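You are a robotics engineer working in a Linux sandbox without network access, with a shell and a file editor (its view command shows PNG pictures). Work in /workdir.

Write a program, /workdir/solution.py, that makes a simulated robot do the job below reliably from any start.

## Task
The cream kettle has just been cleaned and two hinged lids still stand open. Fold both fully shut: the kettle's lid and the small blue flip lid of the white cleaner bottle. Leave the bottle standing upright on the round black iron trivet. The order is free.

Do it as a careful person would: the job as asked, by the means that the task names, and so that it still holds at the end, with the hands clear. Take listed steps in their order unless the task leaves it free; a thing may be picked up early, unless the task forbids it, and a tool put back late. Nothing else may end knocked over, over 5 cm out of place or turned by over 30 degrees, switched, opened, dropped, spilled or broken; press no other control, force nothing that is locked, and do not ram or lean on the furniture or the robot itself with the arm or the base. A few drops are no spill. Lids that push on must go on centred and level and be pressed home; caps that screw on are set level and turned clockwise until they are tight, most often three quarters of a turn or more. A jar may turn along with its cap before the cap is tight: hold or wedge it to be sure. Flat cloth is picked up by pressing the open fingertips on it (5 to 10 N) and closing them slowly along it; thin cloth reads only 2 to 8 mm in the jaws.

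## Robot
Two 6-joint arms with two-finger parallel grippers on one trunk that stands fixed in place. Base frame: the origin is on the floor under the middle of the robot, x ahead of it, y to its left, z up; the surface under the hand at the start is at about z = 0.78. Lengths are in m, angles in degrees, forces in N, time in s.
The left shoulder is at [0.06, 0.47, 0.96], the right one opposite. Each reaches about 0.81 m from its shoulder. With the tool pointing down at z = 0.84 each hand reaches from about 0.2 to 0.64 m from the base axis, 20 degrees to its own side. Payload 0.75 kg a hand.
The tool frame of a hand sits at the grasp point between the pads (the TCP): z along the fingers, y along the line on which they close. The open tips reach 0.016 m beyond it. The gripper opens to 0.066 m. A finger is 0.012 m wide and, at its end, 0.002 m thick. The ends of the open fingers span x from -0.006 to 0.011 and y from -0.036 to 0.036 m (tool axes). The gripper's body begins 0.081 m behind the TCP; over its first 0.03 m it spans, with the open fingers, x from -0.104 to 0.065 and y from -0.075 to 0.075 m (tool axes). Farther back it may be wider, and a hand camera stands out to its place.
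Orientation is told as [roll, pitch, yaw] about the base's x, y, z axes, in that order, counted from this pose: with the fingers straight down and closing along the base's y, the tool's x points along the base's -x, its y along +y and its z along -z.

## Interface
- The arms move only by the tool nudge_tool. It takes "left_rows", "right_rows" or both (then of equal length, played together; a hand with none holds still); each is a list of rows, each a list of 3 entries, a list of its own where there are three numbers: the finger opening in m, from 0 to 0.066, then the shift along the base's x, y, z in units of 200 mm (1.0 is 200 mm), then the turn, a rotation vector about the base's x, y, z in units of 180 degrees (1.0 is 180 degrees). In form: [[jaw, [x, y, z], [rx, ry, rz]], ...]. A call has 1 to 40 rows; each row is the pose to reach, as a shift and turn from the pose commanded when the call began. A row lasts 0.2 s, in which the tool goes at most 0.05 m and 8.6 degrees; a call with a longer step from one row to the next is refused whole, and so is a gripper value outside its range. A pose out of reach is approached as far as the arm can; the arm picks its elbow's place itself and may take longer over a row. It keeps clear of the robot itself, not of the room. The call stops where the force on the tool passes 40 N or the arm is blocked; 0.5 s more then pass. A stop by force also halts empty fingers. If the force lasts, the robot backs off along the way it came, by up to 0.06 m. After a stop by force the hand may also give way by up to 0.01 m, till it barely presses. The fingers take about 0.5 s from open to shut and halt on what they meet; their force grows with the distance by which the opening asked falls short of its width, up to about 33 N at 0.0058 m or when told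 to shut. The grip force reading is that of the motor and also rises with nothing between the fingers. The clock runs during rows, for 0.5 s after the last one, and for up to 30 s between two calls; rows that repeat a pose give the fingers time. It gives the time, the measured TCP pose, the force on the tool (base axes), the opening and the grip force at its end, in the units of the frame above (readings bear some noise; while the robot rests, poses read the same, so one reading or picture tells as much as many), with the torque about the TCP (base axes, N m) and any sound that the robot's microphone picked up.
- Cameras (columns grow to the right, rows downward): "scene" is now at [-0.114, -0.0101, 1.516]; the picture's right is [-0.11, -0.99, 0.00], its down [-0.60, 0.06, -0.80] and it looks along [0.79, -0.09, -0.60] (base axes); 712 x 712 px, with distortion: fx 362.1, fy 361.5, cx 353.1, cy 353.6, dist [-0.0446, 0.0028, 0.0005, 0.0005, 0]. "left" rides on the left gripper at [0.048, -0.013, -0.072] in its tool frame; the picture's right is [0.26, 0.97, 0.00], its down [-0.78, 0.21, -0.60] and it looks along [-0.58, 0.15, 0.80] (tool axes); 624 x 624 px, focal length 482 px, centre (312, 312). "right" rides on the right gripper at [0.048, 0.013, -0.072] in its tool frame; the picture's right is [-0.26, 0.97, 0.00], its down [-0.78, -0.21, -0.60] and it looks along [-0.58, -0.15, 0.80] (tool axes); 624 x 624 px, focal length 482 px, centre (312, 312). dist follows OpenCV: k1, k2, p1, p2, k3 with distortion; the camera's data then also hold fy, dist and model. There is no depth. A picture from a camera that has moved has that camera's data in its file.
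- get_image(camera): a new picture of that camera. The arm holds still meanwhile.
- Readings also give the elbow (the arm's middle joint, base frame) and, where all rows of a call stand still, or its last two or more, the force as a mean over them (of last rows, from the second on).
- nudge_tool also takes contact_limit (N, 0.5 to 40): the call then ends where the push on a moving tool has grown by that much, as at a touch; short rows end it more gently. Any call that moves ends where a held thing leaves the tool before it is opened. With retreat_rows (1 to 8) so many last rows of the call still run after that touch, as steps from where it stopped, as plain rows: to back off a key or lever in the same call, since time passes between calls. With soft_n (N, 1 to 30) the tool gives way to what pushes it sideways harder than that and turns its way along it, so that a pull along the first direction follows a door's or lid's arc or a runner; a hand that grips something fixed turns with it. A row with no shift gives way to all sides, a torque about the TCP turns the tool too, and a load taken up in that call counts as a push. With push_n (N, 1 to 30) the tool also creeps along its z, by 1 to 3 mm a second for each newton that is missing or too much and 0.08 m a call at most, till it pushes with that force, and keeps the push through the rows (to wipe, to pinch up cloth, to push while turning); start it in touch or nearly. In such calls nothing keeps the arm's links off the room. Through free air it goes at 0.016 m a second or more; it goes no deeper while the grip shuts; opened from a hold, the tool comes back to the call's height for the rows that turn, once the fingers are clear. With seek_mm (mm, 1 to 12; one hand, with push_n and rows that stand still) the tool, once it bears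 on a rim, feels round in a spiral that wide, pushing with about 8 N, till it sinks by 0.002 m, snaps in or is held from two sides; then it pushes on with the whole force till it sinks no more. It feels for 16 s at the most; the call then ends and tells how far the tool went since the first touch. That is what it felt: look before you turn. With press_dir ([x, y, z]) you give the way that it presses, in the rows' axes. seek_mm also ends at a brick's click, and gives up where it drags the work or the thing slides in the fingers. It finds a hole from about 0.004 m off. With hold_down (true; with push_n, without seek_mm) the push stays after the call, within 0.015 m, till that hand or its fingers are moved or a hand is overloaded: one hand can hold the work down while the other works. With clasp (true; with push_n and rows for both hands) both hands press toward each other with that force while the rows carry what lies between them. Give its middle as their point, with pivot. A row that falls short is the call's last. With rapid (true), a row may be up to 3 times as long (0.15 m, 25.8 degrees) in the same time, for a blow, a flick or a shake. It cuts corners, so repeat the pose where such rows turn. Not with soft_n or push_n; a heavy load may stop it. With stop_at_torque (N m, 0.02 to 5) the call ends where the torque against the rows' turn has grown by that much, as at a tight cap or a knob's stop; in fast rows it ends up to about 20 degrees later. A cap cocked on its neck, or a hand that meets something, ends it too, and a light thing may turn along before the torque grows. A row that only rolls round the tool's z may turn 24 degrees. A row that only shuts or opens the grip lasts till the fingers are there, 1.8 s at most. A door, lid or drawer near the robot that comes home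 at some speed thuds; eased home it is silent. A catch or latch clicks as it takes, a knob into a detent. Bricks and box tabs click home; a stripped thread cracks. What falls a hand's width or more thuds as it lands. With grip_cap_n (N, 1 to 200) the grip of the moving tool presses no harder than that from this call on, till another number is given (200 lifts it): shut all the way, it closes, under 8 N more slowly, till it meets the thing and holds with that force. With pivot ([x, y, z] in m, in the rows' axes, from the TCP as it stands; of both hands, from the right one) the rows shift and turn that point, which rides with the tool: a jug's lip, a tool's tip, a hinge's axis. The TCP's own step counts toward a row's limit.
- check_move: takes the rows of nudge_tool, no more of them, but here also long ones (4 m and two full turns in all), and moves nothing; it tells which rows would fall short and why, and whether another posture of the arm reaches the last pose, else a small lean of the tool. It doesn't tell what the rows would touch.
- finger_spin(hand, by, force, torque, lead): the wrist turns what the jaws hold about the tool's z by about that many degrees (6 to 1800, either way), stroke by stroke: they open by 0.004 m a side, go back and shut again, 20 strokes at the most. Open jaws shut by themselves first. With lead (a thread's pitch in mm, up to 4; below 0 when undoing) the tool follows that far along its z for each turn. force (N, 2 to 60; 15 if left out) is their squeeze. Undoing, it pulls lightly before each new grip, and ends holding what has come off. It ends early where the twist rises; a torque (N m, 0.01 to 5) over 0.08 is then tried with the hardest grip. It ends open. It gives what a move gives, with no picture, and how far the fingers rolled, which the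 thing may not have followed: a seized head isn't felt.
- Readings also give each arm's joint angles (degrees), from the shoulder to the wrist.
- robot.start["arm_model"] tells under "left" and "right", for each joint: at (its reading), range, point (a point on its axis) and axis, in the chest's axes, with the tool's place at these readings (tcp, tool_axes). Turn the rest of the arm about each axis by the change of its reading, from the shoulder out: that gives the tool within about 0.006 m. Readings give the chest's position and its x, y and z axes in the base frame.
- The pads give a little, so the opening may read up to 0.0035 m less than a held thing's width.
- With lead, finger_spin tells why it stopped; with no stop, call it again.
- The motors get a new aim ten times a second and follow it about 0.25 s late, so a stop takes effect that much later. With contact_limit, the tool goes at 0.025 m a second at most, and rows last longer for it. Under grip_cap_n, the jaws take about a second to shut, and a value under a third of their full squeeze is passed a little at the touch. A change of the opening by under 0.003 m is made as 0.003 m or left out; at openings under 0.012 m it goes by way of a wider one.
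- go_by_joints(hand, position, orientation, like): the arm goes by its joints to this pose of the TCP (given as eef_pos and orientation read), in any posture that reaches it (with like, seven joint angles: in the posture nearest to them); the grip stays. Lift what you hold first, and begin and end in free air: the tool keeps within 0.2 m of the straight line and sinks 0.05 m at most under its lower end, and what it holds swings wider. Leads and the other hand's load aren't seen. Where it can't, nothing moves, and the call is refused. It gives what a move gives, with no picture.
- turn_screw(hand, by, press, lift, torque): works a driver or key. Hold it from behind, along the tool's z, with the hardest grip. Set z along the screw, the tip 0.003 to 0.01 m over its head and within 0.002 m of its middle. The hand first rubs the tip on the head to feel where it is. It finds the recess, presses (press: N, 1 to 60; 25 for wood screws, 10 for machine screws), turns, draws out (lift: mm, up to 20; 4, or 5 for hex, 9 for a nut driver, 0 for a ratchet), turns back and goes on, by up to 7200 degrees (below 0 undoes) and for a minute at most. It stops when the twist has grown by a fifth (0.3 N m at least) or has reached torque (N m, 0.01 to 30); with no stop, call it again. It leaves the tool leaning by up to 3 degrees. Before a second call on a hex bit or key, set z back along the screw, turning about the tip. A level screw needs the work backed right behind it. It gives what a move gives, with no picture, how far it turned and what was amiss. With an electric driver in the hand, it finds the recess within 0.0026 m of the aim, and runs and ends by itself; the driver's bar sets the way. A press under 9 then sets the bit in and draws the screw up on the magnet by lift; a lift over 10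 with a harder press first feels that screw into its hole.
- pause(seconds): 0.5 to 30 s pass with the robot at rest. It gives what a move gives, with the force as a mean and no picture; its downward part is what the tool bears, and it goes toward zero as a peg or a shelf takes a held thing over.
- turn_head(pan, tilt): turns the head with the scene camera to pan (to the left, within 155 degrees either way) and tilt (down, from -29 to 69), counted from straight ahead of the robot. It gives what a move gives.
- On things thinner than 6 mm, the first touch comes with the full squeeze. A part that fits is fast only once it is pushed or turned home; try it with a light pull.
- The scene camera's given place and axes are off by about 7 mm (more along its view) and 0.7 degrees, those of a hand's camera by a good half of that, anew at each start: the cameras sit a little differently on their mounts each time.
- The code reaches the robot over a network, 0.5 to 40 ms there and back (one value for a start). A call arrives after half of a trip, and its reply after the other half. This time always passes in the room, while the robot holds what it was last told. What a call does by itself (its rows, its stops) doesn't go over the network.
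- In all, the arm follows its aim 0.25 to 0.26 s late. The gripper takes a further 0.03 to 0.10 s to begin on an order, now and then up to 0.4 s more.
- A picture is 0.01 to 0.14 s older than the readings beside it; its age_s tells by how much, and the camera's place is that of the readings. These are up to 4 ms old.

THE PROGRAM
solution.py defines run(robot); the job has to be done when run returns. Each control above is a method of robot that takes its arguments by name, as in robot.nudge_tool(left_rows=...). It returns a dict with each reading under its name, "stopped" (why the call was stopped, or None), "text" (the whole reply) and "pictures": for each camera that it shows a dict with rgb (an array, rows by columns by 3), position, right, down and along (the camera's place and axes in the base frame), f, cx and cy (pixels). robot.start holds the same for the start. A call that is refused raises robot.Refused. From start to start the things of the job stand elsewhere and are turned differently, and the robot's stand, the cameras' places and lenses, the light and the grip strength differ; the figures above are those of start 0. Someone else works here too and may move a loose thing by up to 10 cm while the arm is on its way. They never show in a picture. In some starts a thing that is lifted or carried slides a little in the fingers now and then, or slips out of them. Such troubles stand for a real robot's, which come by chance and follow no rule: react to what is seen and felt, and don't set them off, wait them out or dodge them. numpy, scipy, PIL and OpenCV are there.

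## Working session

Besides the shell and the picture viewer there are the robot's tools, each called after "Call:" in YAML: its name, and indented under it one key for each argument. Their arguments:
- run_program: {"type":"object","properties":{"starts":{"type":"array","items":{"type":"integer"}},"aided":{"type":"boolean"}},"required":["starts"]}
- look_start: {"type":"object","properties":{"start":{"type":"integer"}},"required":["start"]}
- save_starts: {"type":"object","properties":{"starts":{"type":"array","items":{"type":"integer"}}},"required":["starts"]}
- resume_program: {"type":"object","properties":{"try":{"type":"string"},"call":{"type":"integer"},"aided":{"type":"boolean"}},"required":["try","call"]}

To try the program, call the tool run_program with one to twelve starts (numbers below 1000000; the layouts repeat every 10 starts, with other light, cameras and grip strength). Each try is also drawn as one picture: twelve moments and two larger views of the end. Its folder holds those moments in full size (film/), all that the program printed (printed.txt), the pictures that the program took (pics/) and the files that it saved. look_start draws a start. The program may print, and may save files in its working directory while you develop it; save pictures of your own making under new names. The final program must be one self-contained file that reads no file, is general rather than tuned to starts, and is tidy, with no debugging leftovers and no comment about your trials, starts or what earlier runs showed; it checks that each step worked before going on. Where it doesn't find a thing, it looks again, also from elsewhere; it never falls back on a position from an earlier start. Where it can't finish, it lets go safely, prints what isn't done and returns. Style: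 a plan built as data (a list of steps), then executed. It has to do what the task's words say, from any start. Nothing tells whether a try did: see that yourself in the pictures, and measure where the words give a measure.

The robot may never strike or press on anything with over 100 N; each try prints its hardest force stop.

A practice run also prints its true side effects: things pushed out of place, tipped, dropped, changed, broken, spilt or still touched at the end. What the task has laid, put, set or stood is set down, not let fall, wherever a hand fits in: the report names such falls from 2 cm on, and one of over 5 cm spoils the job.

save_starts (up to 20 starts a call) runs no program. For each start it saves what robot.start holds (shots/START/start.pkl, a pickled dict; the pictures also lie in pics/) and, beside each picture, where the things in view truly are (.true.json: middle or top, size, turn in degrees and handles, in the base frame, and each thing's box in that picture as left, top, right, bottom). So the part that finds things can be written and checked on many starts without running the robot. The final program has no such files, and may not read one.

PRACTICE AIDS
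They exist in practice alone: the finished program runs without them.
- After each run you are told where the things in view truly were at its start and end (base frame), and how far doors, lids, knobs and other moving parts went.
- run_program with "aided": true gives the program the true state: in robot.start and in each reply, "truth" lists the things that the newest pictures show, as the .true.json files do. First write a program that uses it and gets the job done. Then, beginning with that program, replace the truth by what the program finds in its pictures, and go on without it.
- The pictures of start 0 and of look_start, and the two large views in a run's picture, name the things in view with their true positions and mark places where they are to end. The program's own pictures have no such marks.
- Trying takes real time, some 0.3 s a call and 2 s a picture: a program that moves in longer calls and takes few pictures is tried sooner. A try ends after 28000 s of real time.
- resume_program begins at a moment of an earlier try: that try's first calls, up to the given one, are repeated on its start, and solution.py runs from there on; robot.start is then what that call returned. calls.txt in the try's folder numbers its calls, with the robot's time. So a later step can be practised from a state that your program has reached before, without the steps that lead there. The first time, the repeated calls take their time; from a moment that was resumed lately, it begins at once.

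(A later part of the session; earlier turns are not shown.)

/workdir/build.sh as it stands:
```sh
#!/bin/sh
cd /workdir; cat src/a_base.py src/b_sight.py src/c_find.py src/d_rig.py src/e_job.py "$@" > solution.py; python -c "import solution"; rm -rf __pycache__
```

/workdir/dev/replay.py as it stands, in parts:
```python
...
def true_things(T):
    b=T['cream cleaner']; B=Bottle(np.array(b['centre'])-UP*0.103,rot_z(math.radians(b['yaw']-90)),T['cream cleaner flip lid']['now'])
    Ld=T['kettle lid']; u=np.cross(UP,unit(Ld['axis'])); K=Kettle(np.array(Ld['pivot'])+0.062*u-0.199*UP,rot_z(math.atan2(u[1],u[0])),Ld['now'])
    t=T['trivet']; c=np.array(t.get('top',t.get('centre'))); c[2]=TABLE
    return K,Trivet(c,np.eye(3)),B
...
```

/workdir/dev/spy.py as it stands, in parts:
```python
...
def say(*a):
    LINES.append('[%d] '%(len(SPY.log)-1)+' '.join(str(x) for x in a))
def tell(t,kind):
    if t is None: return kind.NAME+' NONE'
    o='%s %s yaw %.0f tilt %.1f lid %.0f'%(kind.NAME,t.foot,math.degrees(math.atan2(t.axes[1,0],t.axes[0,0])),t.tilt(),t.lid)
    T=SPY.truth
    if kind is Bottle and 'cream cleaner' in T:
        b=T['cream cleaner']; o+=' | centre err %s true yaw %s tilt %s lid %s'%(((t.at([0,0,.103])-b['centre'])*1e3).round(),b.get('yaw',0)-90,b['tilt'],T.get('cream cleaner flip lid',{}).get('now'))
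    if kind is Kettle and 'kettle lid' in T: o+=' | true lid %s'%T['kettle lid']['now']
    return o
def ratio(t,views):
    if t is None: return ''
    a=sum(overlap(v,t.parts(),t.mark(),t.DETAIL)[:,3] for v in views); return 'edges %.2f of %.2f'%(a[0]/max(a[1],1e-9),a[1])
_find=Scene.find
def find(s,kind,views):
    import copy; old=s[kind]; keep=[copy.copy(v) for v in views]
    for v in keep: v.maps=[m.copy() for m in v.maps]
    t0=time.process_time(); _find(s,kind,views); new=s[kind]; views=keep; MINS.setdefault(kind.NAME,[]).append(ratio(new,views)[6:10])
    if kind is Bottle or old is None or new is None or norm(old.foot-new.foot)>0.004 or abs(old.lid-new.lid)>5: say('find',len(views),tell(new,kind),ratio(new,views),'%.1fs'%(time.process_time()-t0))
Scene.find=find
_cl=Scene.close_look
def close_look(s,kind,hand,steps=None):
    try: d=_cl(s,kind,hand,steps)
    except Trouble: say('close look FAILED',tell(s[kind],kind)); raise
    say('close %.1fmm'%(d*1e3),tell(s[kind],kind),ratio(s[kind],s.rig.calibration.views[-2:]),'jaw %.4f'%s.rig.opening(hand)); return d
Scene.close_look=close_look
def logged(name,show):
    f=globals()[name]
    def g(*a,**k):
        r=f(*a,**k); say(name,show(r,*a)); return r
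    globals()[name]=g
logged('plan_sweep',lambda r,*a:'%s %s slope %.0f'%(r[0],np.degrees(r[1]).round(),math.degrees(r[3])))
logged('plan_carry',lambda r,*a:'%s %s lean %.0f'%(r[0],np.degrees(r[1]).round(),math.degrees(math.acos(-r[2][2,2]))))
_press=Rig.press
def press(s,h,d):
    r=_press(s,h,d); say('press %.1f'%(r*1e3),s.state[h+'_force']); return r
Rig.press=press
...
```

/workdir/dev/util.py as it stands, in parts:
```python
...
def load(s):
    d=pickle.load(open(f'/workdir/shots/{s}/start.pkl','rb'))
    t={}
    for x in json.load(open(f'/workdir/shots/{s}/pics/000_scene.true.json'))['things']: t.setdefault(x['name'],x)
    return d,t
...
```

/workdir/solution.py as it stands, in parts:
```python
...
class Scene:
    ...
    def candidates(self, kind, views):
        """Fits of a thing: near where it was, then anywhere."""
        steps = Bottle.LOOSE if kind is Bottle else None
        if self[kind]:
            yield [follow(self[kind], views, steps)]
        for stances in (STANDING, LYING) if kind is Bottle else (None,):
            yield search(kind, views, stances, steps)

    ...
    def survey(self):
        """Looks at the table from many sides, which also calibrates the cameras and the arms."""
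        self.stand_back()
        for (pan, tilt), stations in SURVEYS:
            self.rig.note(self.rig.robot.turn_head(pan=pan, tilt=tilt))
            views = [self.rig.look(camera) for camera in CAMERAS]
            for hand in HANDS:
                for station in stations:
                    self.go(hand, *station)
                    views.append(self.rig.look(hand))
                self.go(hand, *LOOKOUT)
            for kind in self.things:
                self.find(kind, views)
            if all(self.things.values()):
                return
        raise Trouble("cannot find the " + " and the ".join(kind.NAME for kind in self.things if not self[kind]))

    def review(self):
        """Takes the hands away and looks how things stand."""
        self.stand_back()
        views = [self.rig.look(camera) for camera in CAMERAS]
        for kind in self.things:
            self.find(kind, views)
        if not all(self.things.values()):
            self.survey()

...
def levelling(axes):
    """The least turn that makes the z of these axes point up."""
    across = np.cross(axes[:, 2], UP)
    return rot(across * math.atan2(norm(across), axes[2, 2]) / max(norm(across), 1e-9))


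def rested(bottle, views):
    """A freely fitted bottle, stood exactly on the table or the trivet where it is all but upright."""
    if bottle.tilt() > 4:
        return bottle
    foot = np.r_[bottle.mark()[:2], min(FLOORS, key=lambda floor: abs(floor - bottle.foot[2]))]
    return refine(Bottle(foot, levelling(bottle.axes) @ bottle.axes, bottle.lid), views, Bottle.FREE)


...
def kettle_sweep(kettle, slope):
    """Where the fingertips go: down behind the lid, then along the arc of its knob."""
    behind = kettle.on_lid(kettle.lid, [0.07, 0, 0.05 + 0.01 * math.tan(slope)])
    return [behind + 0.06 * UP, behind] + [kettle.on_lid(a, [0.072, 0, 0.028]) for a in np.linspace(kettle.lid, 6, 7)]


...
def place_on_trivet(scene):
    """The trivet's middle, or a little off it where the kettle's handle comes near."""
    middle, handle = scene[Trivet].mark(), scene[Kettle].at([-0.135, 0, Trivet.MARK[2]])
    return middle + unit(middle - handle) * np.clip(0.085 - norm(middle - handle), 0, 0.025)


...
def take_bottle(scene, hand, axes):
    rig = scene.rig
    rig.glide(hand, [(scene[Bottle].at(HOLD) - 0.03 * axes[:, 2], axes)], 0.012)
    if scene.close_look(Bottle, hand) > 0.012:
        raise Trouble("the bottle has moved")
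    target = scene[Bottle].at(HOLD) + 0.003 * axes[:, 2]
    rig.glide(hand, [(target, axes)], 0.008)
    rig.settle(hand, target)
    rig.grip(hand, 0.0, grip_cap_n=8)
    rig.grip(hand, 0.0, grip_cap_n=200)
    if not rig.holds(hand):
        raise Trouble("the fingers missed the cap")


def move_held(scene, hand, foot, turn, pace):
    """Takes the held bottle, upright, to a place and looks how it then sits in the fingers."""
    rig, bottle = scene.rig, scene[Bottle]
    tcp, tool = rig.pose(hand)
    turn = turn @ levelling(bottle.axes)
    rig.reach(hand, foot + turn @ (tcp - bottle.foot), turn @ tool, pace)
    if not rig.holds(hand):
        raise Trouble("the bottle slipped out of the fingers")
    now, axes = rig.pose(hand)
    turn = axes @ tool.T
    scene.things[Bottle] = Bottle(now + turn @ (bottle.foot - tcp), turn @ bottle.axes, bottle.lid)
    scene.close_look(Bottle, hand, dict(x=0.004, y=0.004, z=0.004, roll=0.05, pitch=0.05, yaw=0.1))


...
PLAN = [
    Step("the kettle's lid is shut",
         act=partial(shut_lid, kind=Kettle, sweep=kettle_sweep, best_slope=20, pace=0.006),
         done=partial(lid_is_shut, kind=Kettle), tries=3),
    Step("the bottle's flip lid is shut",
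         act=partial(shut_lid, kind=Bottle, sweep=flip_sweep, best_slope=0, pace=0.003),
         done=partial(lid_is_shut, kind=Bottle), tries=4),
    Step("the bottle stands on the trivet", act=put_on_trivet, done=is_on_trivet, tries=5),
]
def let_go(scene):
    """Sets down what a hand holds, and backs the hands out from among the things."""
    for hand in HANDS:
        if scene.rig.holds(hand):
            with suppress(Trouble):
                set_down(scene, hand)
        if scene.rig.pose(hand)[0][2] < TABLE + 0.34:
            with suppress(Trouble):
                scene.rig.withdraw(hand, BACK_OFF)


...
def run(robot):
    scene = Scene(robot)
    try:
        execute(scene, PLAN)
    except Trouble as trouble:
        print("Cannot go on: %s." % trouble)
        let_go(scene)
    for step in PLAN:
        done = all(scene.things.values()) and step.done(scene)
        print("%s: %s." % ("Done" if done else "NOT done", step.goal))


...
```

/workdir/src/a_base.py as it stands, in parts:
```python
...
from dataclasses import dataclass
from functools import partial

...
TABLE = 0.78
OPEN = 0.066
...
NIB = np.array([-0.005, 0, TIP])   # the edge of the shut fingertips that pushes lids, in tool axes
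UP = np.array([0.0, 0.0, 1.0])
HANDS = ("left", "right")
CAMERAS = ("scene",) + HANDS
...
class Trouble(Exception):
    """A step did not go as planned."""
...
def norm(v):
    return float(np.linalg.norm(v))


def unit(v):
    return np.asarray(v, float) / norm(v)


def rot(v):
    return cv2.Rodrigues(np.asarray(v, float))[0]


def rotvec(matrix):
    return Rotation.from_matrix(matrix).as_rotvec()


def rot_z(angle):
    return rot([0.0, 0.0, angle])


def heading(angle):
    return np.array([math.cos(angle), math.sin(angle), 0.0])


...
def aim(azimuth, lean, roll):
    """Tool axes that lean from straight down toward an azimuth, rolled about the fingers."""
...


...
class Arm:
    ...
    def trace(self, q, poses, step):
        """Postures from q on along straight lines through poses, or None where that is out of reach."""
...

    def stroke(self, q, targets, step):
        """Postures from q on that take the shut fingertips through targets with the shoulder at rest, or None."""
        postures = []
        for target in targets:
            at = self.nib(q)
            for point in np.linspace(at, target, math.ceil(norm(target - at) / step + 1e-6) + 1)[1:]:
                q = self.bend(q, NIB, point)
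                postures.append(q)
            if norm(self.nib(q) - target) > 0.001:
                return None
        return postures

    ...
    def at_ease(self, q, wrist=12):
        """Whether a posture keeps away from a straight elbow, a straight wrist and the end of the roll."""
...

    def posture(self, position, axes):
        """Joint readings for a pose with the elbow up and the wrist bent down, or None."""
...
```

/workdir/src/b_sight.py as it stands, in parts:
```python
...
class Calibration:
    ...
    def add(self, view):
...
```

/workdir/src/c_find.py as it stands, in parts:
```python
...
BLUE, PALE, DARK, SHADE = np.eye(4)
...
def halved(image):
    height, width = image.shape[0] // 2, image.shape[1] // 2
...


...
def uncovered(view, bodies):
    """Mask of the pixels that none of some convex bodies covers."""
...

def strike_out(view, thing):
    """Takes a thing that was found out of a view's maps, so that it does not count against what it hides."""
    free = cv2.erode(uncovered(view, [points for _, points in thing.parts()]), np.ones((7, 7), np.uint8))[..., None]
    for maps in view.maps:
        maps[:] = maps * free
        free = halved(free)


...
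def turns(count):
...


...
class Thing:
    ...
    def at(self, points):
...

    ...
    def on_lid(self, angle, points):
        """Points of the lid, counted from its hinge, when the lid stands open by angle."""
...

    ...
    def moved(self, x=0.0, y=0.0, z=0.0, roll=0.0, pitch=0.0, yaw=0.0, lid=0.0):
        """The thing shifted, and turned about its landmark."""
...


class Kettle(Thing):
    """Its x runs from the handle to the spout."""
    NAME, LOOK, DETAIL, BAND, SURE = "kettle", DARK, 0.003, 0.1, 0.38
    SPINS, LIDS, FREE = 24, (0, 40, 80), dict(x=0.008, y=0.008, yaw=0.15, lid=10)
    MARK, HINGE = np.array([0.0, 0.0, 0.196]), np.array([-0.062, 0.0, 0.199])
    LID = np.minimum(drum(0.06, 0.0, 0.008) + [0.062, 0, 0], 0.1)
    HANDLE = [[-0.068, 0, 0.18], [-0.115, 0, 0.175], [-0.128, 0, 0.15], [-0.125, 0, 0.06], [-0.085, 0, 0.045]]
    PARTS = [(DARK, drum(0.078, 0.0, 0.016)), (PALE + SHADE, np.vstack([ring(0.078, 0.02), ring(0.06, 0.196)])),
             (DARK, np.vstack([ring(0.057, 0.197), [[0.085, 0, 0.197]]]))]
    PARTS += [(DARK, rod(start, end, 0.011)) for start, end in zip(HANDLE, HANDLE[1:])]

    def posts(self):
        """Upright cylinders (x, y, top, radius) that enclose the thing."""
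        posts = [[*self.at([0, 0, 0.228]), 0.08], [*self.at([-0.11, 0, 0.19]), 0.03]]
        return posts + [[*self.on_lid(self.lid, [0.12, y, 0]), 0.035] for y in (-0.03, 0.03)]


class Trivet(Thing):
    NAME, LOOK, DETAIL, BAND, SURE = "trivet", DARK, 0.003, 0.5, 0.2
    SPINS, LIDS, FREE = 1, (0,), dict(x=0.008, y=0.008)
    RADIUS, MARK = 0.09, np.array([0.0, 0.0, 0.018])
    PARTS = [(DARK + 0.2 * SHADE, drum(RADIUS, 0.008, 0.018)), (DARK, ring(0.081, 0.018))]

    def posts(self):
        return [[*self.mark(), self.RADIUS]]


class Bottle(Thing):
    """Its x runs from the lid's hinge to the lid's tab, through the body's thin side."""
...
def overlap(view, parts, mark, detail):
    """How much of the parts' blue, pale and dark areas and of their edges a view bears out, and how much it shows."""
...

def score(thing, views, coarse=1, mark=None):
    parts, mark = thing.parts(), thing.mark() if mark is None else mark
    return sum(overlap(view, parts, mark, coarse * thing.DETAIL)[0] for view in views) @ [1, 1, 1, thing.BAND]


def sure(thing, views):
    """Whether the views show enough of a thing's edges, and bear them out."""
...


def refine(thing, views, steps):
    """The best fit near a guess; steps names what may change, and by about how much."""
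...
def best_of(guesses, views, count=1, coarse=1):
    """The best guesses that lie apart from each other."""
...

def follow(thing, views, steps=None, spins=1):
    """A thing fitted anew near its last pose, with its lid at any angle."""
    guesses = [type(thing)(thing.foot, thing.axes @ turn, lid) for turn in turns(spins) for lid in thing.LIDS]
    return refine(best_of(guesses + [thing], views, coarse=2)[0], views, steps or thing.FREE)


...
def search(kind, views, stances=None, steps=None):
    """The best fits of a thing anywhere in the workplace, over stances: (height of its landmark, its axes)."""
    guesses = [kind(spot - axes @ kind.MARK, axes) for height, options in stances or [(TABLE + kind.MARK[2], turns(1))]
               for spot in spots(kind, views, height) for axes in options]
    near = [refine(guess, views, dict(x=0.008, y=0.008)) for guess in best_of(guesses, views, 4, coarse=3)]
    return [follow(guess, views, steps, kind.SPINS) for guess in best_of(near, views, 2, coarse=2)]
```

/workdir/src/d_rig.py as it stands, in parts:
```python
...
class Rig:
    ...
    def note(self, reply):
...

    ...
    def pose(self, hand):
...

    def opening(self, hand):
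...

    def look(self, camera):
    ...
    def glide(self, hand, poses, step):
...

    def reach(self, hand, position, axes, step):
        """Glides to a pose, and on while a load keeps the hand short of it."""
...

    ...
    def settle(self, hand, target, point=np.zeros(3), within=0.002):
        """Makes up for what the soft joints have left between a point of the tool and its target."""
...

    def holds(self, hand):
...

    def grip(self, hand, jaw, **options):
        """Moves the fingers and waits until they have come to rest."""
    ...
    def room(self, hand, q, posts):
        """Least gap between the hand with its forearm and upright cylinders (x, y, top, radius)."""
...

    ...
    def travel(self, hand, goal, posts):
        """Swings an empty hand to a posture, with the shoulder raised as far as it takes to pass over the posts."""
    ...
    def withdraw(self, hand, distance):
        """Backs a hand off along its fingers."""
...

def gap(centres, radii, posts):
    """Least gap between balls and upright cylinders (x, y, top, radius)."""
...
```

```bash
cd /workdir; cat > dev/sub.py <<'E'
def sub(path,*pairs):
    path='/workdir/'+path; s=open(path).read()
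    for a,b in pairs:
        assert s.count(a)==1,(path,a,s.count(a)); s=s.replace(a,b)
    open(path,'w').write(s)
E
python - <<'E'
exec(open('dev/sub.py').read())
sub('src/c_find.py',
('''def score(thing, views, coarse=1, mark=None):
    parts, mark = thing.parts(), thing.mark() if mark is None else mark
    return sum(overlap(view, parts, mark, coarse * thing.DETAIL)[0] for view in views) @ [1, 1, 1, thing.BAND]
''','''def score(thing, views, coarse=1, mark=None):
    """How well a pose fits. Each edge pays a toll, so that a lid is not imagined into a busy background."""
    parts, mark = thing.parts(), thing.mark() if mark is None else mark
    found, shown = sum(overlap(view, parts, mark, coarse * thing.DETAIL) for view in views)
    return found[:3].sum() + thing.BAND * (found[3] - shown[3] * thing.SURE / coarse ** 2)
'''),
('''def follow(thing, views, steps=None, spins=1):
    """A thing fitted anew near its last pose, with its lid at any angle."""
    guesses = [type(thing)(thing.foot, thing.axes @ turn, lid) for turn in turns(spins) for lid in thing.LIDS]
    return refine(best_of(guesses + [thing], views, coarse=2)[0], views, steps or thing.FREE)
''','''def follow(thing, views, steps=None):
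    """A thing fitted anew near a pose, turned any way about its own axis and with its lid at any angle."""
    for coarse in (2, 1):
        guesses = [type(thing)(thing.foot, thing.axes @ turn, lid) for turn in turns(thing.SPINS) for lid in thing.LIDS]
        thing = refine(best_of([thing] + guesses, views, coarse=coarse)[0], views, steps or thing.FREE)
    return thing
'''),
('follow(guess, views, steps, kind.SPINS)','follow(guess, views, steps)'),
('SPINS, LIDS, FREE = 24, (0, 40, 80), dict(x=0.008, y=0.008, yaw=0.15, lid=10)','SPINS, LIDS, FREE = 24, (0, 40, 82), dict(x=0.008, y=0.008, yaw=0.15)'),
('"trivet", DARK, 0.003, 0.5, 0.2','"trivet", DARK, 0.0025, 0.5, 0.2'))
E
cat > src/e_job.py <<'E'


# --------------------------------------------------------------------------
# What is known of the scene, and how it is kept up to date
# --------------------------------------------------------------------------

# Places from which the left hand looks (TCP, lean, roll); the right hand's are their mirror images.
LOOKOUT = ((0.20, 0.33, 1.24), 12, 15)
SURVEYS = [((0, 48), [((0.44, 0.17, 1.20), 45, -160), ((0.36, 0.12, 1.21), 65, -160), ((0.30, 0.20, 1.18), 10, -30)]),
           ((-12, 55), [((0.30, 0.42, 1.22), 0, 0), ((0.46, 0.36, 1.20), 30, -150), ((0.22, 0.16, 1.22), 0, 40)])]
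UNKNOWN = [[0.6, 0.0, TABLE + 0.33, 0.4]]       # what the hands keep clear of until the things are found
CLUTTER = [[0.89, y, TABLE + 0.2, 0.23] for y in np.arange(-0.6, 0.61, 0.15)]     # the back of the table
FLOORS = TABLE, TABLE + Trivet.MARK[2]
STANDING = [(floor + Bottle.MARK[2], turns(6)[:3]) for floor in FLOORS]
LYING = [(TABLE + 0.028, [turn @ rot([0, math.pi / 2, 0]) for turn in turns(16)])]


class Scene:
    def __init__(self, robot):
        self.rig = Rig(robot)
        self.things = {Kettle: None, Bottle: None, Trivet: None}
        self.latched = set()         # the things whose lids were heard to click home

    def __getitem__(self, kind):
        return self.things[kind]

    def posts(self, but=None):
        others = [thing for kind, thing in self.things.items() if kind is not but]
        return CLUTTER + [post for thing in others for post in (thing.posts() if thing else UNKNOWN)]

    def off_trivet(self, point):
        """How far a point is from the trivet's axis."""
        return norm((point - self[Trivet].foot)[:2])

    def go(self, hand, place, lean, roll):
        arm = self.rig.arms[hand]
        place = np.array(place) * [1, arm.side, 1]
        self.rig.travel(hand, arm.posture(place, aim(arm.azimuth(place), lean, roll * arm.side)), self.posts())

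    def stand_back(self):
        for hand in HANDS:
            self.go(hand, *LOOKOUT)

    def candidates(self, kind, views):
        """Fits of a thing: near where it was, then anywhere."""
        steps = Bottle.LOOSE if kind is Bottle else None
        if self[kind]:
            yield [follow(self[kind], views, steps)]
        for stances in (STANDING, LYING) if kind is Bottle else (None,):
            yield search(kind, views, stances, steps)

    def find(self, kind, views):
        """A thing as the views show it for sure, or None."""
        for fits in self.candidates(kind, views):
            for fit in best_of([fit for fit in fits if sure(fit, views)], views):
                fit = rested(fit, views) if kind is Bottle else fit
                strike_out(fit, views)
                return fit
        return None

    def update(self, views):
        self.things = {kind: self.find(kind, views) for kind in self.things}
        return all(self.things.values())

    def survey(self):
        """Looks at the table from many sides, which also calibrates the cameras and the arms."""
        self.stand_back()
        for (pan, tilt), stations in 2 * SURVEYS:
            self.rig.note(self.rig.robot.turn_head(pan=pan, tilt=tilt))
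            views = [self.rig.look(camera) for camera in CAMERAS]
            for hand in HANDS:
                for station in stations:
                    self.go(hand, *station)
                    views.append(self.rig.look(hand))
                self.go(hand, *LOOKOUT)
            if self.update(views):
                return
        raise Trouble("cannot find the " + " and the ".join(kind.NAME for kind in self.things if not self[kind]))

    def review(self):
        """Takes the hands away and looks how things stand."""
        self.stand_back()
        if not self.update([self.rig.look(camera) for camera in CAMERAS]):
            self.survey()

    def confirm(self, kind, hand, steps=None, within=0.015):
        """Fits a thing anew from the hand that is near it, and makes sure that it is still about there."""
        views = [self.rig.look(hand), self.rig.look("scene")]
        fit = refine(self[kind], views, steps or kind.FREE)
        if not sure(fit, views) or norm(fit.mark() - self[kind].mark()) > within:
            raise Trouble("the %s is not where it was" % kind.NAME)
        self.things[kind] = fit

    def hands_near(self, point):
        """The hands with their arms, the nearest first."""
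        return sorted(self.rig.arms.items(), key=lambda item: norm(item[1].shoulder - point))

    def passable(self, hand, postures, but, wrist=12):
        """Whether postures were found, are easy on the arm and keep clear of all but one thing."""
        posts = self.posts(but)
        return bool(postures) and all(self.rig.arms[hand].at_ease(q, wrist) and self.rig.room(hand, q, posts) > 0.005
                                      for q in postures)


def levelling(axes):
    """The least turn that makes the z of these axes point up."""
    across = np.cross(axes[:, 2], UP)
    return rot(across * math.atan2(norm(across), axes[2, 2]) / max(norm(across), 1e-9))


def rested(bottle, views):
    """A freely fitted bottle, stood exactly on the table or the trivet where it is all but upright."""
    if bottle.tilt() > 4:
        return bottle
    foot = np.r_[bottle.mark()[:2], min(FLOORS, key=lambda floor: abs(floor - bottle.foot[2]))]
    return refine(Bottle(foot, levelling(bottle.axes) @ bottle.axes, bottle.lid), views, Bottle.FREE)


# --------------------------------------------------------------------------
# Folding a lid shut with the closed fingertips
# --------------------------------------------------------------------------

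def kettle_sweep(kettle, slope):
    """Where the fingertips go: down behind the lid, then along the arc of its knob."""
    wide = Kettle.LIDS[-1]
    behind = kettle.on_lid(wide, [0.07, 0, 0.05 + 0.01 * math.tan(slope)])
    return [behind + 0.06 * UP, behind] + [kettle.on_lid(a, [0.072, 0, 0.028]) for a in np.linspace(wide, 6, 7)]


def flip_sweep(bottle, slope):
    """Where the fingertips go: down behind the lid, up under its edge, over its arc and down onto the cap.

    The rising finger lifts the edge steeply; a level push that high up would tip the bottle over."""
    flank = UP + bottle.axes[:, 0] * math.tan(max(slope, 0))
    points = [bottle.on_lid(a, [0.04, 0, 0.008]) - (0.009 + 0.00042 * (a - 90)) * flank if a >= 90 else
              bottle.on_lid(a, [np.interp(a, [0, 45], [0.026, 0.031]), 0, np.interp(a, [0, 12], [0.004, 0.008])])
              for a in np.linspace(bottle.lid + 22, 0, 13)]
    return [np.r_[points[0][:2], bottle.mark()[2] + 0.072]] + points


@dataclass(frozen=True)
class Lid:
    """How a thing's lid is shut."""
    kind: type
    sweep: Callable
    slope: float         # the best slope of the pushing flank, in degrees from the vertical; 20 more or less will do
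    pace: float          # way per row

    def is_shut(self, scene):
        return scene[self.kind].lid < (20 if self.kind in scene.latched else 5)

    def holds_for(self, ahead):
        """Tool axes whose fingers push toward ahead with their flank, and its slope; the handiest first."""
        options = []
        for lean, azimuth in [(0, 0)] + [(lean, 30 * k) for lean in (10, 20, 30, 40, 50) for k in range(12)]:
            z = aim(math.radians(azimuth), lean, 0)[:, 2]
            slope = math.radians(13) - math.atan2(z @ ahead, -z[2])
            amiss, aside = abs(math.degrees(slope) - self.slope), math.degrees(math.asin(z @ np.cross(UP, ahead)))
            for twist in (0, 15, -15) if amiss < 20 else ():
                toward = rot_z(math.radians(twist)) @ ahead
                x = -unit(toward - z * (toward @ z))
                options.append((amiss + 0.3 * abs(aside) + 0.4 * abs(twist), np.c_[x, np.cross(z, x), z], slope))
        return [option[1:] for option in sorted(options, key=lambda option: option[0])]

    def prepare(self, scene):
        thing = scene[self.kind]
        if thing.tilt() > 10:
            return None
        for wrist, (hand, arm) in product((40, 20), scene.hands_near(thing.mark())):
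            for axes, slope in self.holds_for(thing.axes[:, 0]):
                entry, start, *rest = self.sweep(thing, slope)
                down = arm.route([(point - axes @ NIB, axes) for point in (entry, start)])
                over = down and arm.stroke(down[-1], rest + [rest[-1] + 0.02 * UP], 0.05)
                if over and scene.passable(hand, down + over, self.kind, wrist):
                    return hand, down[0], axes, slope
        return None

    def shut(self, scene, hand, axes, slope):
        rig = scene.rig
        _, start, *rest = self.sweep(scene[self.kind], slope)
        rig.grip(hand, 0.0)
        rig.glide(hand, [(start - axes @ NIB, axes)], 0.012)
        rig.settle(hand, start, NIB)
        scene.confirm(self.kind, hand, dict(x=0.004, y=0.004))
        scene.latched.discard(self.kind)
        clicks = rig.clicks
        rig.stroke(hand, rest, self.pace)
        for _ in range(3):
            if rig.clicks == clicks:
                rig.press(hand, 0.004)
        if rig.clicks > clicks:
            scene.latched.add(self.kind)
        rig.stroke(hand, [rest[-1] + 0.02 * UP], 0.008)
        rig.withdraw(hand, 0.05)


# --------------------------------------------------------------------------
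# Moving the bottle by its cap
# --------------------------------------------------------------------------

HOLD = np.array([0.0, 0.0, 0.198])       # where the TCP goes on the bottle
HOVER = FLOORS[1] + 0.017                # the height at which its foot is carried
BACK_OFF = 0.085                         # how far from the cap the hand starts and ends


def at_height(point, z):
    return np.r_[point[:2], z]


def place_on_trivet(scene):
    """The trivet's middle, or a little off it where the kettle's handle comes near."""
    middle, handle = scene[Trivet].mark(), scene[Kettle].at([-0.135, 0, Trivet.MARK[2]])
    return middle + unit(middle - handle) * np.clip(0.085 - norm(middle - handle), 0, 0.025)


def setting_down(place, axes):
    """The poses by which a hand stands the bottle on a place and leaves it."""
    return [(at_height(place, HOVER) + HOLD, axes), (place + HOLD - 0.01 * UP, axes),
            (place + HOLD - BACK_OFF * axes[:, 2], axes)]


def take(scene, hand, axes):
    rig = scene.rig
    rig.glide(hand, [(scene[Bottle].at(HOLD) - 0.035 * axes[:, 2], axes)], 0.012)
    scene.confirm(Bottle, hand)
    target = scene[Bottle].at(HOLD) + 0.002 * axes[:, 2]
    rig.glide(hand, [(target, axes)], 0.008)
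    rig.settle(hand, target)
    rig.grip(hand, 0.0, grip_cap_n=8)
    rig.grip(hand, 0.0, grip_cap_n=200)
    if not rig.holds(hand):
        raise Trouble("the fingers missed the cap")


def check_held(scene, hand, expected):
    """Makes sure that the bottle is still held, and looks how it hangs."""
    if not scene.rig.holds(hand):
        raise Trouble("the bottle slipped out of the fingers")
    scene.things[Bottle] = expected
    scene.confirm(Bottle, hand, dict(x=0.004, y=0.004, z=0.004, roll=0.05, pitch=0.05, yaw=0.1), within=0.04)


def move_held(scene, hand, foot, pace, turn=np.eye(3)):
    """Takes the held bottle's foot to a point, turning it upright and by a turn about the vertical."""
    rig, bottle = scene.rig, scene[Bottle]
    tcp, tool = rig.pose(hand)
    turn = turn @ levelling(bottle.axes)
    rig.reach(hand, foot + turn @ (tcp - bottle.foot), turn @ tool, pace)
    now, axes = rig.pose(hand)
    turn = axes @ tool.T
    check_held(scene, hand, Bottle(now + turn @ (bottle.foot - tcp), turn @ bottle.axes, bottle.lid))


def lift(scene, hand):
    for _ in range(3):
        move_held(scene, hand, at_height(scene[Bottle].foot, HOVER), 0.005)
        if scene[Bottle].foot[2] > HOVER - 0.008:
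            return
    raise Trouble("the bottle does not come up")


def set_down(scene, hand):
    """Lowers the held bottle until the hand follows no further, and lets go."""
    rig, bottle = scene.rig, scene[Bottle]
    floor = FLOORS[scene.off_trivet(bottle.foot) < Trivet.RADIUS + 0.03]
    tcp, tool = rig.pose(hand)
    rig.glide(hand, [(tcp - max(bottle.foot[2] - floor, 0.005) * UP, tool)], 0.003)
    stalls = 0
    for _ in range(12):
        stalls = stalls + 1 if rig.press(hand, 0.005) < 0.002 else 0
        if stalls == 2:
            break
    rig.grip(hand, 0.046)
    rig.grip(hand, OPEN)
    scene.things[Bottle] = bottle.moved(z=floor - bottle.foot[2])


def is_on_trivet(scene):
    return scene[Bottle].tilt() < 4 and scene.off_trivet(scene[Bottle].foot) < 0.04


def prepare_carry(scene):
    bottle, place = scene[Bottle], place_on_trivet(scene)
    cap = bottle.at(HOLD)
    if has_fallen(scene):
        return None
    for (hand, arm), swerve, lean in product(scene.hands_near(cap), (0, 25, -25, 50, -50), (50, 40, 60, 30, 68)):
        azimuth = arm.azimuth(cap) + math.radians(swerve)
        if bottle.lid > 30 and heading(azimuth) @ bottle.axes[:, 0] > -0.8:      # an open lid has to be on the far side
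            continue
        first, last = aim(azimuth, lean, 0), aim(arm.azimuth(place), lean, 0)
        route = arm.route([(cap - BACK_OFF * first[:, 2], first), (cap, first), (at_height(cap, HOVER) + HOLD, first)]
                          + setting_down(place, last))
        if scene.passable(hand, route, Bottle):
            return hand, route[0], first, last
    return None


def carry(scene, hand, first, last):
    rig = scene.rig
    take(scene, hand, first)
    lift(scene, hand)
    move_held(scene, hand, at_height(place_on_trivet(scene), HOVER), 0.012, last @ first.T)
    for _ in range(3):
        views = [rig.look(camera) for camera in CAMERAS if camera != hand]
        for kind in (Kettle, Bottle):
            strike_out(scene[kind], views)
        scene.things[Trivet] = scene.find(Trivet, views) or scene[Trivet]
        above = at_height(place_on_trivet(scene), HOVER)
        if scene[Bottle].tilt() < 4 and norm((scene[Bottle].foot - above)[:2]) < 0.015:
            break
        move_held(scene, hand, above, 0.008)
    set_down(scene, hand)
    rig.withdraw(hand, BACK_OFF)


def has_fallen(scene):
    return scene[Bottle].tilt() > 35


def raising_arc(bottle):
    """The cap's way as a fallen bottle swings up about its foot."""
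    pivot = bottle.foot - 0.02 * UP
    lever = bottle.at(HOLD) - pivot
    turn = rotvec(levelling(bottle.axes))
    return [pivot + rot(share * turn) @ lever for share in np.linspace(0, 1, 7)]


def prepare_raising(scene):
    bottle = scene[Bottle]
    along, arc = unit(bottle.axes[:, 2] * [1, 1, 0]), raising_arc(bottle)
    lain_on = [at_height(bottle.foot + distance * along, TABLE) for distance in (0.0, 0.05, 0.1, 0.15, 0.2)]
    places = [place for place in lain_on if scene.off_trivet(place) > Trivet.RADIUS + 0.055] + [place_on_trivet(scene)]
    for place, (hand, arm), lean, side in product(places, scene.hands_near(arc[0]), (0, 20, -20, 40, -40), (1, -1)):
        y = side * np.cross(UP, along)
        z = along * math.sin(math.radians(lean)) - UP * math.cos(math.radians(lean))
        axes = np.c_[np.cross(y, z), y, z]
        points = [arc[0] - BACK_OFF * z] + arc + [at_height(arc[-1], HOVER) + HOLD]
        route = arm.route([(point, axes) for point in points] + setting_down(place, axes))
        if scene.passable(hand, route, Bottle):
            return hand, route[0], axes, place
    return None


def raise_bottle(scene, hand, axes, place):
    """Lifts a fallen bottle by its cap, so that it swings upright between the fingers, and stands it on a place."""
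    rig = scene.rig
    take(scene, hand, axes)
    bottle = scene[Bottle]
    arc = raising_arc(bottle)
    rig.glide(hand, [(point, axes) for point in arc[1:]], 0.008)
    rig.reach(hand, at_height(arc[-1], HOVER) + HOLD, axes, 0.005)
    check_held(scene, hand, Bottle(rig.pose(hand)[0] - HOLD, levelling(bottle.axes) @ bottle.axes, bottle.lid))
    move_held(scene, hand, at_height(place, HOVER), 0.008)
    set_down(scene, hand)
    rig.withdraw(hand, BACK_OFF)


# --------------------------------------------------------------------------
# The plan
# --------------------------------------------------------------------------

@dataclass(frozen=True)
class Step:
    goal: str
    kind: type           # the thing that is worked on
    done: Callable       # (scene) -> whether the goal is seen to hold
    prepare: Callable    # (scene) -> hand, posture to start from and details; None where it cannot be done now
    act: Callable        # (scene, hand, *details)
    tries: int = 5


KETTLE_LID = Lid(Kettle, kettle_sweep, slope=20, pace=0.006)
FLIP_LID = Lid(Bottle, flip_sweep, slope=0, pace=0.003)
PLAN = [
    Step("the kettle's lid is shut", Kettle, KETTLE_LID.is_shut, KETTLE_LID.prepare, KETTLE_LID.shut),
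    Step("the bottle is upright", Bottle, lambda scene: not has_fallen(scene), prepare_raising, raise_bottle),
    Step("the bottle's flip lid is shut", Bottle, FLIP_LID.is_shut, FLIP_LID.prepare, FLIP_LID.shut),
    Step("the bottle stands on the trivet", Bottle, is_on_trivet, prepare_carry, carry, tries=7),
]


def let_go(scene):
    """Sets down what a hand holds, and backs the hands out from among the things."""
    rig = scene.rig
    for hand in HANDS:
        with suppress(Trouble):
            if rig.holds(hand):
                set_down(scene, hand)
        with suppress(Trouble):
            if rig.holds(hand):
                rig.grip(hand, OPEN)
            if rig.pose(hand)[0][2] < TABLE + 0.3:
                rig.withdraw(hand, BACK_OFF)


def next_step(scene, plan, tried):
    """The first step that is not done and can be tried now, with what it has prepared."""
    for step in plan:
        if tried[step] < step.tries and not step.done(scene) and (prepared := step.prepare(scene)):
            return step, *prepared
    return None


def execute(scene, plan):
    """Works through the plan, looking after each try how things stand."""
    tried = Counter()
    scene.survey()
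    while chosen := next_step(scene, plan, tried):
        step, hand, posture, *details = chosen
        tried[step] += 1
        try:
            scene.rig.travel(hand, posture, scene.posts())
            scene.confirm(step.kind, hand)
            step.act(scene, hand, *details)
        except Trouble as trouble:
            print("Setback in seeing that %s: %s." % (step.goal, trouble))
            let_go(scene)
        scene.review()


def run(robot):
    scene = Scene(robot)
    try:
        execute(scene, PLAN)
    except Trouble as trouble:
        print("Cannot go on: %s." % trouble)
        let_go(scene)
    left_undone = [step.goal for step in PLAN if not (all(scene.things.values()) and step.done(scene))]
    print("Not seen to be done: %s." % "; ".join(left_undone) if left_undone else "The job is done.")
E
python - <<'E'
exec(open('dev/sub.py').read())
sub('src/a_base.py',('from functools import partial','from itertools import product'),
('''    def stroke(self, q, targets, step):''','''    def route(self, poses):
        """Postures along straight lines from the first of some poses on, or None."""
        q = self.posture(*poses[0])
        postures = q is not None and self.trace(q, poses[1:], 0.03)
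        return [q] + postures if postures else None

    def stroke(self, q, targets, step):'''))
sub('src/c_find.py',('''def strike_out(view, thing):
    """Takes a thing that was found out of a view's maps, so that it does not count against what it hides."""
    free = cv2.erode(uncovered(view, [points for _, points in thing.parts()]), np.ones((7, 7), np.uint8))[..., None]
    for maps in view.maps:
        maps[:] = maps * free
        free = halved(free)
''','''def strike_out(thing, views):
    """Takes a thing that was found out of the views' maps, so that it does not count against what it hides."""
    for view in views:
        free = cv2.erode(uncovered(view, [points for _, points in thing.parts()]), np.ones((7, 7), np.uint8))[..., None]
        for maps in view.maps:
            maps[:] = maps * free
            free = halved(free)
'''))
s=open('dev/spy.py').read()
a=s.index('_find=Scene.find'); b=s.index('_press=Rig.press')
s=s[:a]+'''_find=Scene.find
def find(s,kind,views):
    import copy; old=s[kind]; keep=[copy.copy(v) for v in views]
    for v in keep: v.maps=[m.copy() for m in v.maps]
    t0=time.process_time(); new=_find(s,kind,views); MINS.setdefault(kind.NAME,[]).append(ratio(new,keep)[6:10])
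    if kind is Bottle or old is None or new is None or norm(old.foot-new.foot)>0.004 or abs(old.lid-new.lid)>5: say('find',len(views),tell(new,kind),ratio(new,keep),'%.1fs'%(time.process_time()-t0))
    return new
Scene.find=find
_cl=Scene.confirm
def confirm(s,kind,hand,steps=None,**k):
    old=s[kind]
    try: _cl(s,kind,hand,steps,**k)
    except Trouble:
        V=s.rig.calibration.views[-2:]; f=refine(old,V,steps or kind.FREE); say('confirm FAILED',tell(f,kind),ratio(f,V),'%.1fmm'%(1e3*norm(f.mark()-old.mark()))); raise
    V=s.rig.calibration.views[-2:]; MINS.setdefault('close',[]).append(ratio(s[kind],V)[6:10])
    say('close %.1fmm'%(norm(old.mark()-s[kind].mark())*1e3),tell(s[kind],kind),ratio(s[kind],V),'jaw %.4f'%s.rig.opening(hand))
Scene.confirm=confirm
_ns=next_step
def next_step(*a):
    t0=time.process_time(); r=_ns(*a)
    if r: say('STEP',r[0].goal,r[1],np.degrees(r[2]).round(),'lean %.0f'%math.degrees(math.acos(-r[3][2,2])),'slope %.0f'%math.degrees(r[4]) if np.ndim(r[4])==0 else '','%.1fs'%(time.process_time()-t0))
    return r
'''+s[b:]
open('dev/spy.py','w').write(s)
E
./build.sh dev/spy.py
cd dev; cat > t20.py <<'E'
import sys,time
exec(''.join(open('/workdir/src/%s.py'%n).read() for n in 'a_base b_sight c_find d_rig e_job'.split()))
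from util import load
np.set_printoptions(precision=3,suppress=True,linewidth=200)
exec(open('replay.py').read().split('def true_things')[1].split('def diff')[0].join(['def true_things','']))
class R: pass
rng=np.random.default_rng(int(sys.argv[1])); C=Counter()
for s in range(10):
    d,t=load(s); r=R(); r.start=d; sc=Scene(r)
    K,T,B=true_things(t); sc.things={Kettle:K,Trivet:T,Bottle:B}
    if not KETTLE_LID.prepare(sc): print(s,'KETTLE infeasible')
    K.lid=0
    for k in range(12):
        b=B
        while k:
            a=rng.uniform(0,6.3); d=rng.uniform(.05,.1); b=B.moved(x=d*math.cos(a),y=d*math.sin(a),yaw=rng.uniform(0,6.3))
            if norm(b.foot-T.foot)>0.135: break
        sc.things[Bottle]=b; t0=time.time(); tag='%d %s %.0f'%(s,b.foot[:2],math.degrees(math.atan2(b.axes[1,0],b.axes[0,0])))
        p=FLIP_LID.prepare(sc)
        if p:
            b=Bottle(b.foot,b.axes,0); sc.things[Bottle]=b; c=prepare_carry(sc); C['direct',bool(c)]+=1
            if not c: print(tag,'no carry')
        else:
            c=prepare_carry(sc); p=None
            if c:
                sc.things[Bottle]=Bottle(place_on_trivet(sc),c[3]@c[2].T@b.axes,120); p=FLIP_LID.prepare(sc)
            C['via trivet',bool(c),bool(p)]+=1; print(tag,'no flip; carry',bool(c),'flip then',p and (p[0],round(math.degrees(p[3]))),'%.1fs'%(time.time()-t0))
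    for k in range(10):
        a=rng.uniform(0,6.3); f=B.foot+(T.foot-B.foot)*rng.uniform(0,.6)+0.025*UP
        sc.things[Bottle]=b=Bottle(f,rot_z(a)@rot([0,math.pi/2,0]),0); t0=time.time()
        if gap(np.array([b.at([0,0,z]) for z in (.1,.2)]),0.03,K.posts())<0: continue
        p=prepare_raising(sc); C['raise',bool(p)]+=1
        if not p and len(sys.argv)>2: print(s,'no raising',f[:2],b.mark()[:2],'%.1fs'%(time.time()-t0))
print(C)
E
python t20.py 0 v > /tmp/a.txt & python t20.py 1 > /tmp/b.txt; wait; cat /tmp/a.txt /tmp/b.txt
```

```text
0 [ 0.572 -0.215] -154 no flip; carry True flip then ('left', 2) 7.0s
0 no raising [ 0.479 -0.153] [0.404 0.033] 0.7s
0 no raising [ 0.475 -0.087] [ 0.631 -0.213] 1.9s
0 no raising [ 0.478 -0.14 ] [0.352 0.015] 0.7s
0 no raising [ 0.478 -0.137] [0.389 0.042] 0.7s
0 no raising [ 0.479 -0.167] [0.373 0.003] 1.0s
0 no raising [ 0.48  -0.191] [ 0.637 -0.316] 2.2s
0 no raising [ 0.476 -0.109] [ 0.578 -0.281] 1.7s
1 no raising [ 0.385 -0.141] [ 0.535 -0.008] 0.4s
1 no raising [ 0.397 -0.125] [ 0.596 -0.106] 0.8s
2 no raising [ 0.476 -0.261] [ 0.676 -0.248] 1.4s
2 no raising [ 0.472 -0.232] [ 0.648 -0.137] 1.0s
2 no raising [ 0.48  -0.284] [ 0.669 -0.351] 2.0s
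3 [ 0.522 -0.252] -154 no flip; carry True flip then ('left', 2) 6.8s
3 no raising [ 0.461 -0.106] [0.537 0.079] 0.3s
3 no raising [ 0.46  -0.118] [0.527 0.071] 0.3s
3 no raising [ 0.459 -0.128] [ 0.639 -0.04 ] 1.5s
3 no raising [ 0.463 -0.08 ] [0.304 0.041] 0.6s
4 no raising [ 0.431 -0.131] [0.559 0.023] 0.4s
5 no raising [ 0.472 -0.056] [0.545 0.131] 0.3s
5 no raising [ 0.475 -0.129] [ 0.637 -0.245] 2.3s
5 no raising [ 0.473 -0.073] [0.563 0.105] 0.4s
5 no raising [ 0.474 -0.106] [0.343 0.045] 0.3s
5 no raising [ 0.474 -0.118] [ 0.663 -0.185] 1.9s
5 no raising [ 0.472 -0.054] [0.575 0.118] 0.4s
6 no raising [ 0.379 -0.222] [ 0.552 -0.122] 0.8s
7 no raising [ 0.445 -0.242] [ 0.398 -0.048] 0.7s
7 no raising [ 0.453 -0.188] [ 0.564 -0.021] 0.3s
8 [ 0.438 -0.108] -162 no flip; carry True flip then None 13.7s
8 no raising [ 0.504 -0.127] [0.395 0.041] 0.6s
8 no raising [ 0.51  -0.069] [0.33  0.017] 0.8s
8 no raising [ 0.511 -0.065] [0.685 0.033] 0.7s
8 no raising [ 0.503 -0.132] [ 0.691 -0.2  ] 2.2s
8 no raising [ 0.506 -0.108] [ 0.705 -0.093] 1.4s
8 no raising [ 0.512 -0.055] [0.593 0.128] 0.4s
8 no raising [ 0.512 -0.056] [ 0.673 -0.174] 1.5s
9 [ 0.49  -0.221] -167 no flip; carry True flip then None 13.3s
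9 no raising [ 0.448 -0.146] [0.378 0.041] 0.6s
9 no raising [ 0.447 -0.156] [0.543 0.02 ] 0.6s
9 no raising [ 0.446 -0.164] [ 0.59  -0.025] 1.0s
Counter({('direct', True): 116, ('raise', True): 57, ('raise', False): 36, ('via trivet', True, True): 2, ('via trivet', True, False): 2})
0 [ 0.468 -0.151] -129 no flip; carry True flip then ('left', -4) 7.3s
0 [ 0.472 -0.167] -133 no flip; carry True flip then ('left', -3) 8.1s
2 [ 0.529 -0.247] -146 no flip; carry True flip then None 13.3s
2 [ 0.529 -0.369] -166 no flip; carry True flip then None 14.1s
3 [ 0.542 -0.146] 160 no flip; carry True flip then None 13.6s
5 [ 0.528 -0.114] -147 no flip; carry True flip then ('left', 4) 6.5s
5 [ 0.532 -0.117] 163 no flip; carry True flip then None 12.1s
5 [ 0.525 -0.141] -115 no flip; carry True flip then ('left', -2) 6.3s
7 [ 0.499 -0.277] -146 no flip; carry True flip then None 12.1s
8 [ 0.562 -0.174] -118 no flip; carry True flip then ('left', 3) 7.2s
8 [ 0.586 -0.178] -120 no flip; carry True flip then ('left', 3) 7.4s
9 [ 0.491 -0.119] -157 no flip; carry True flip then None 13.7s
Counter({('direct', True): 108, ('raise', True): 55, ('raise', False): 41, ('via trivet', True, True): 6, ('via trivet', True, False): 6})
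```

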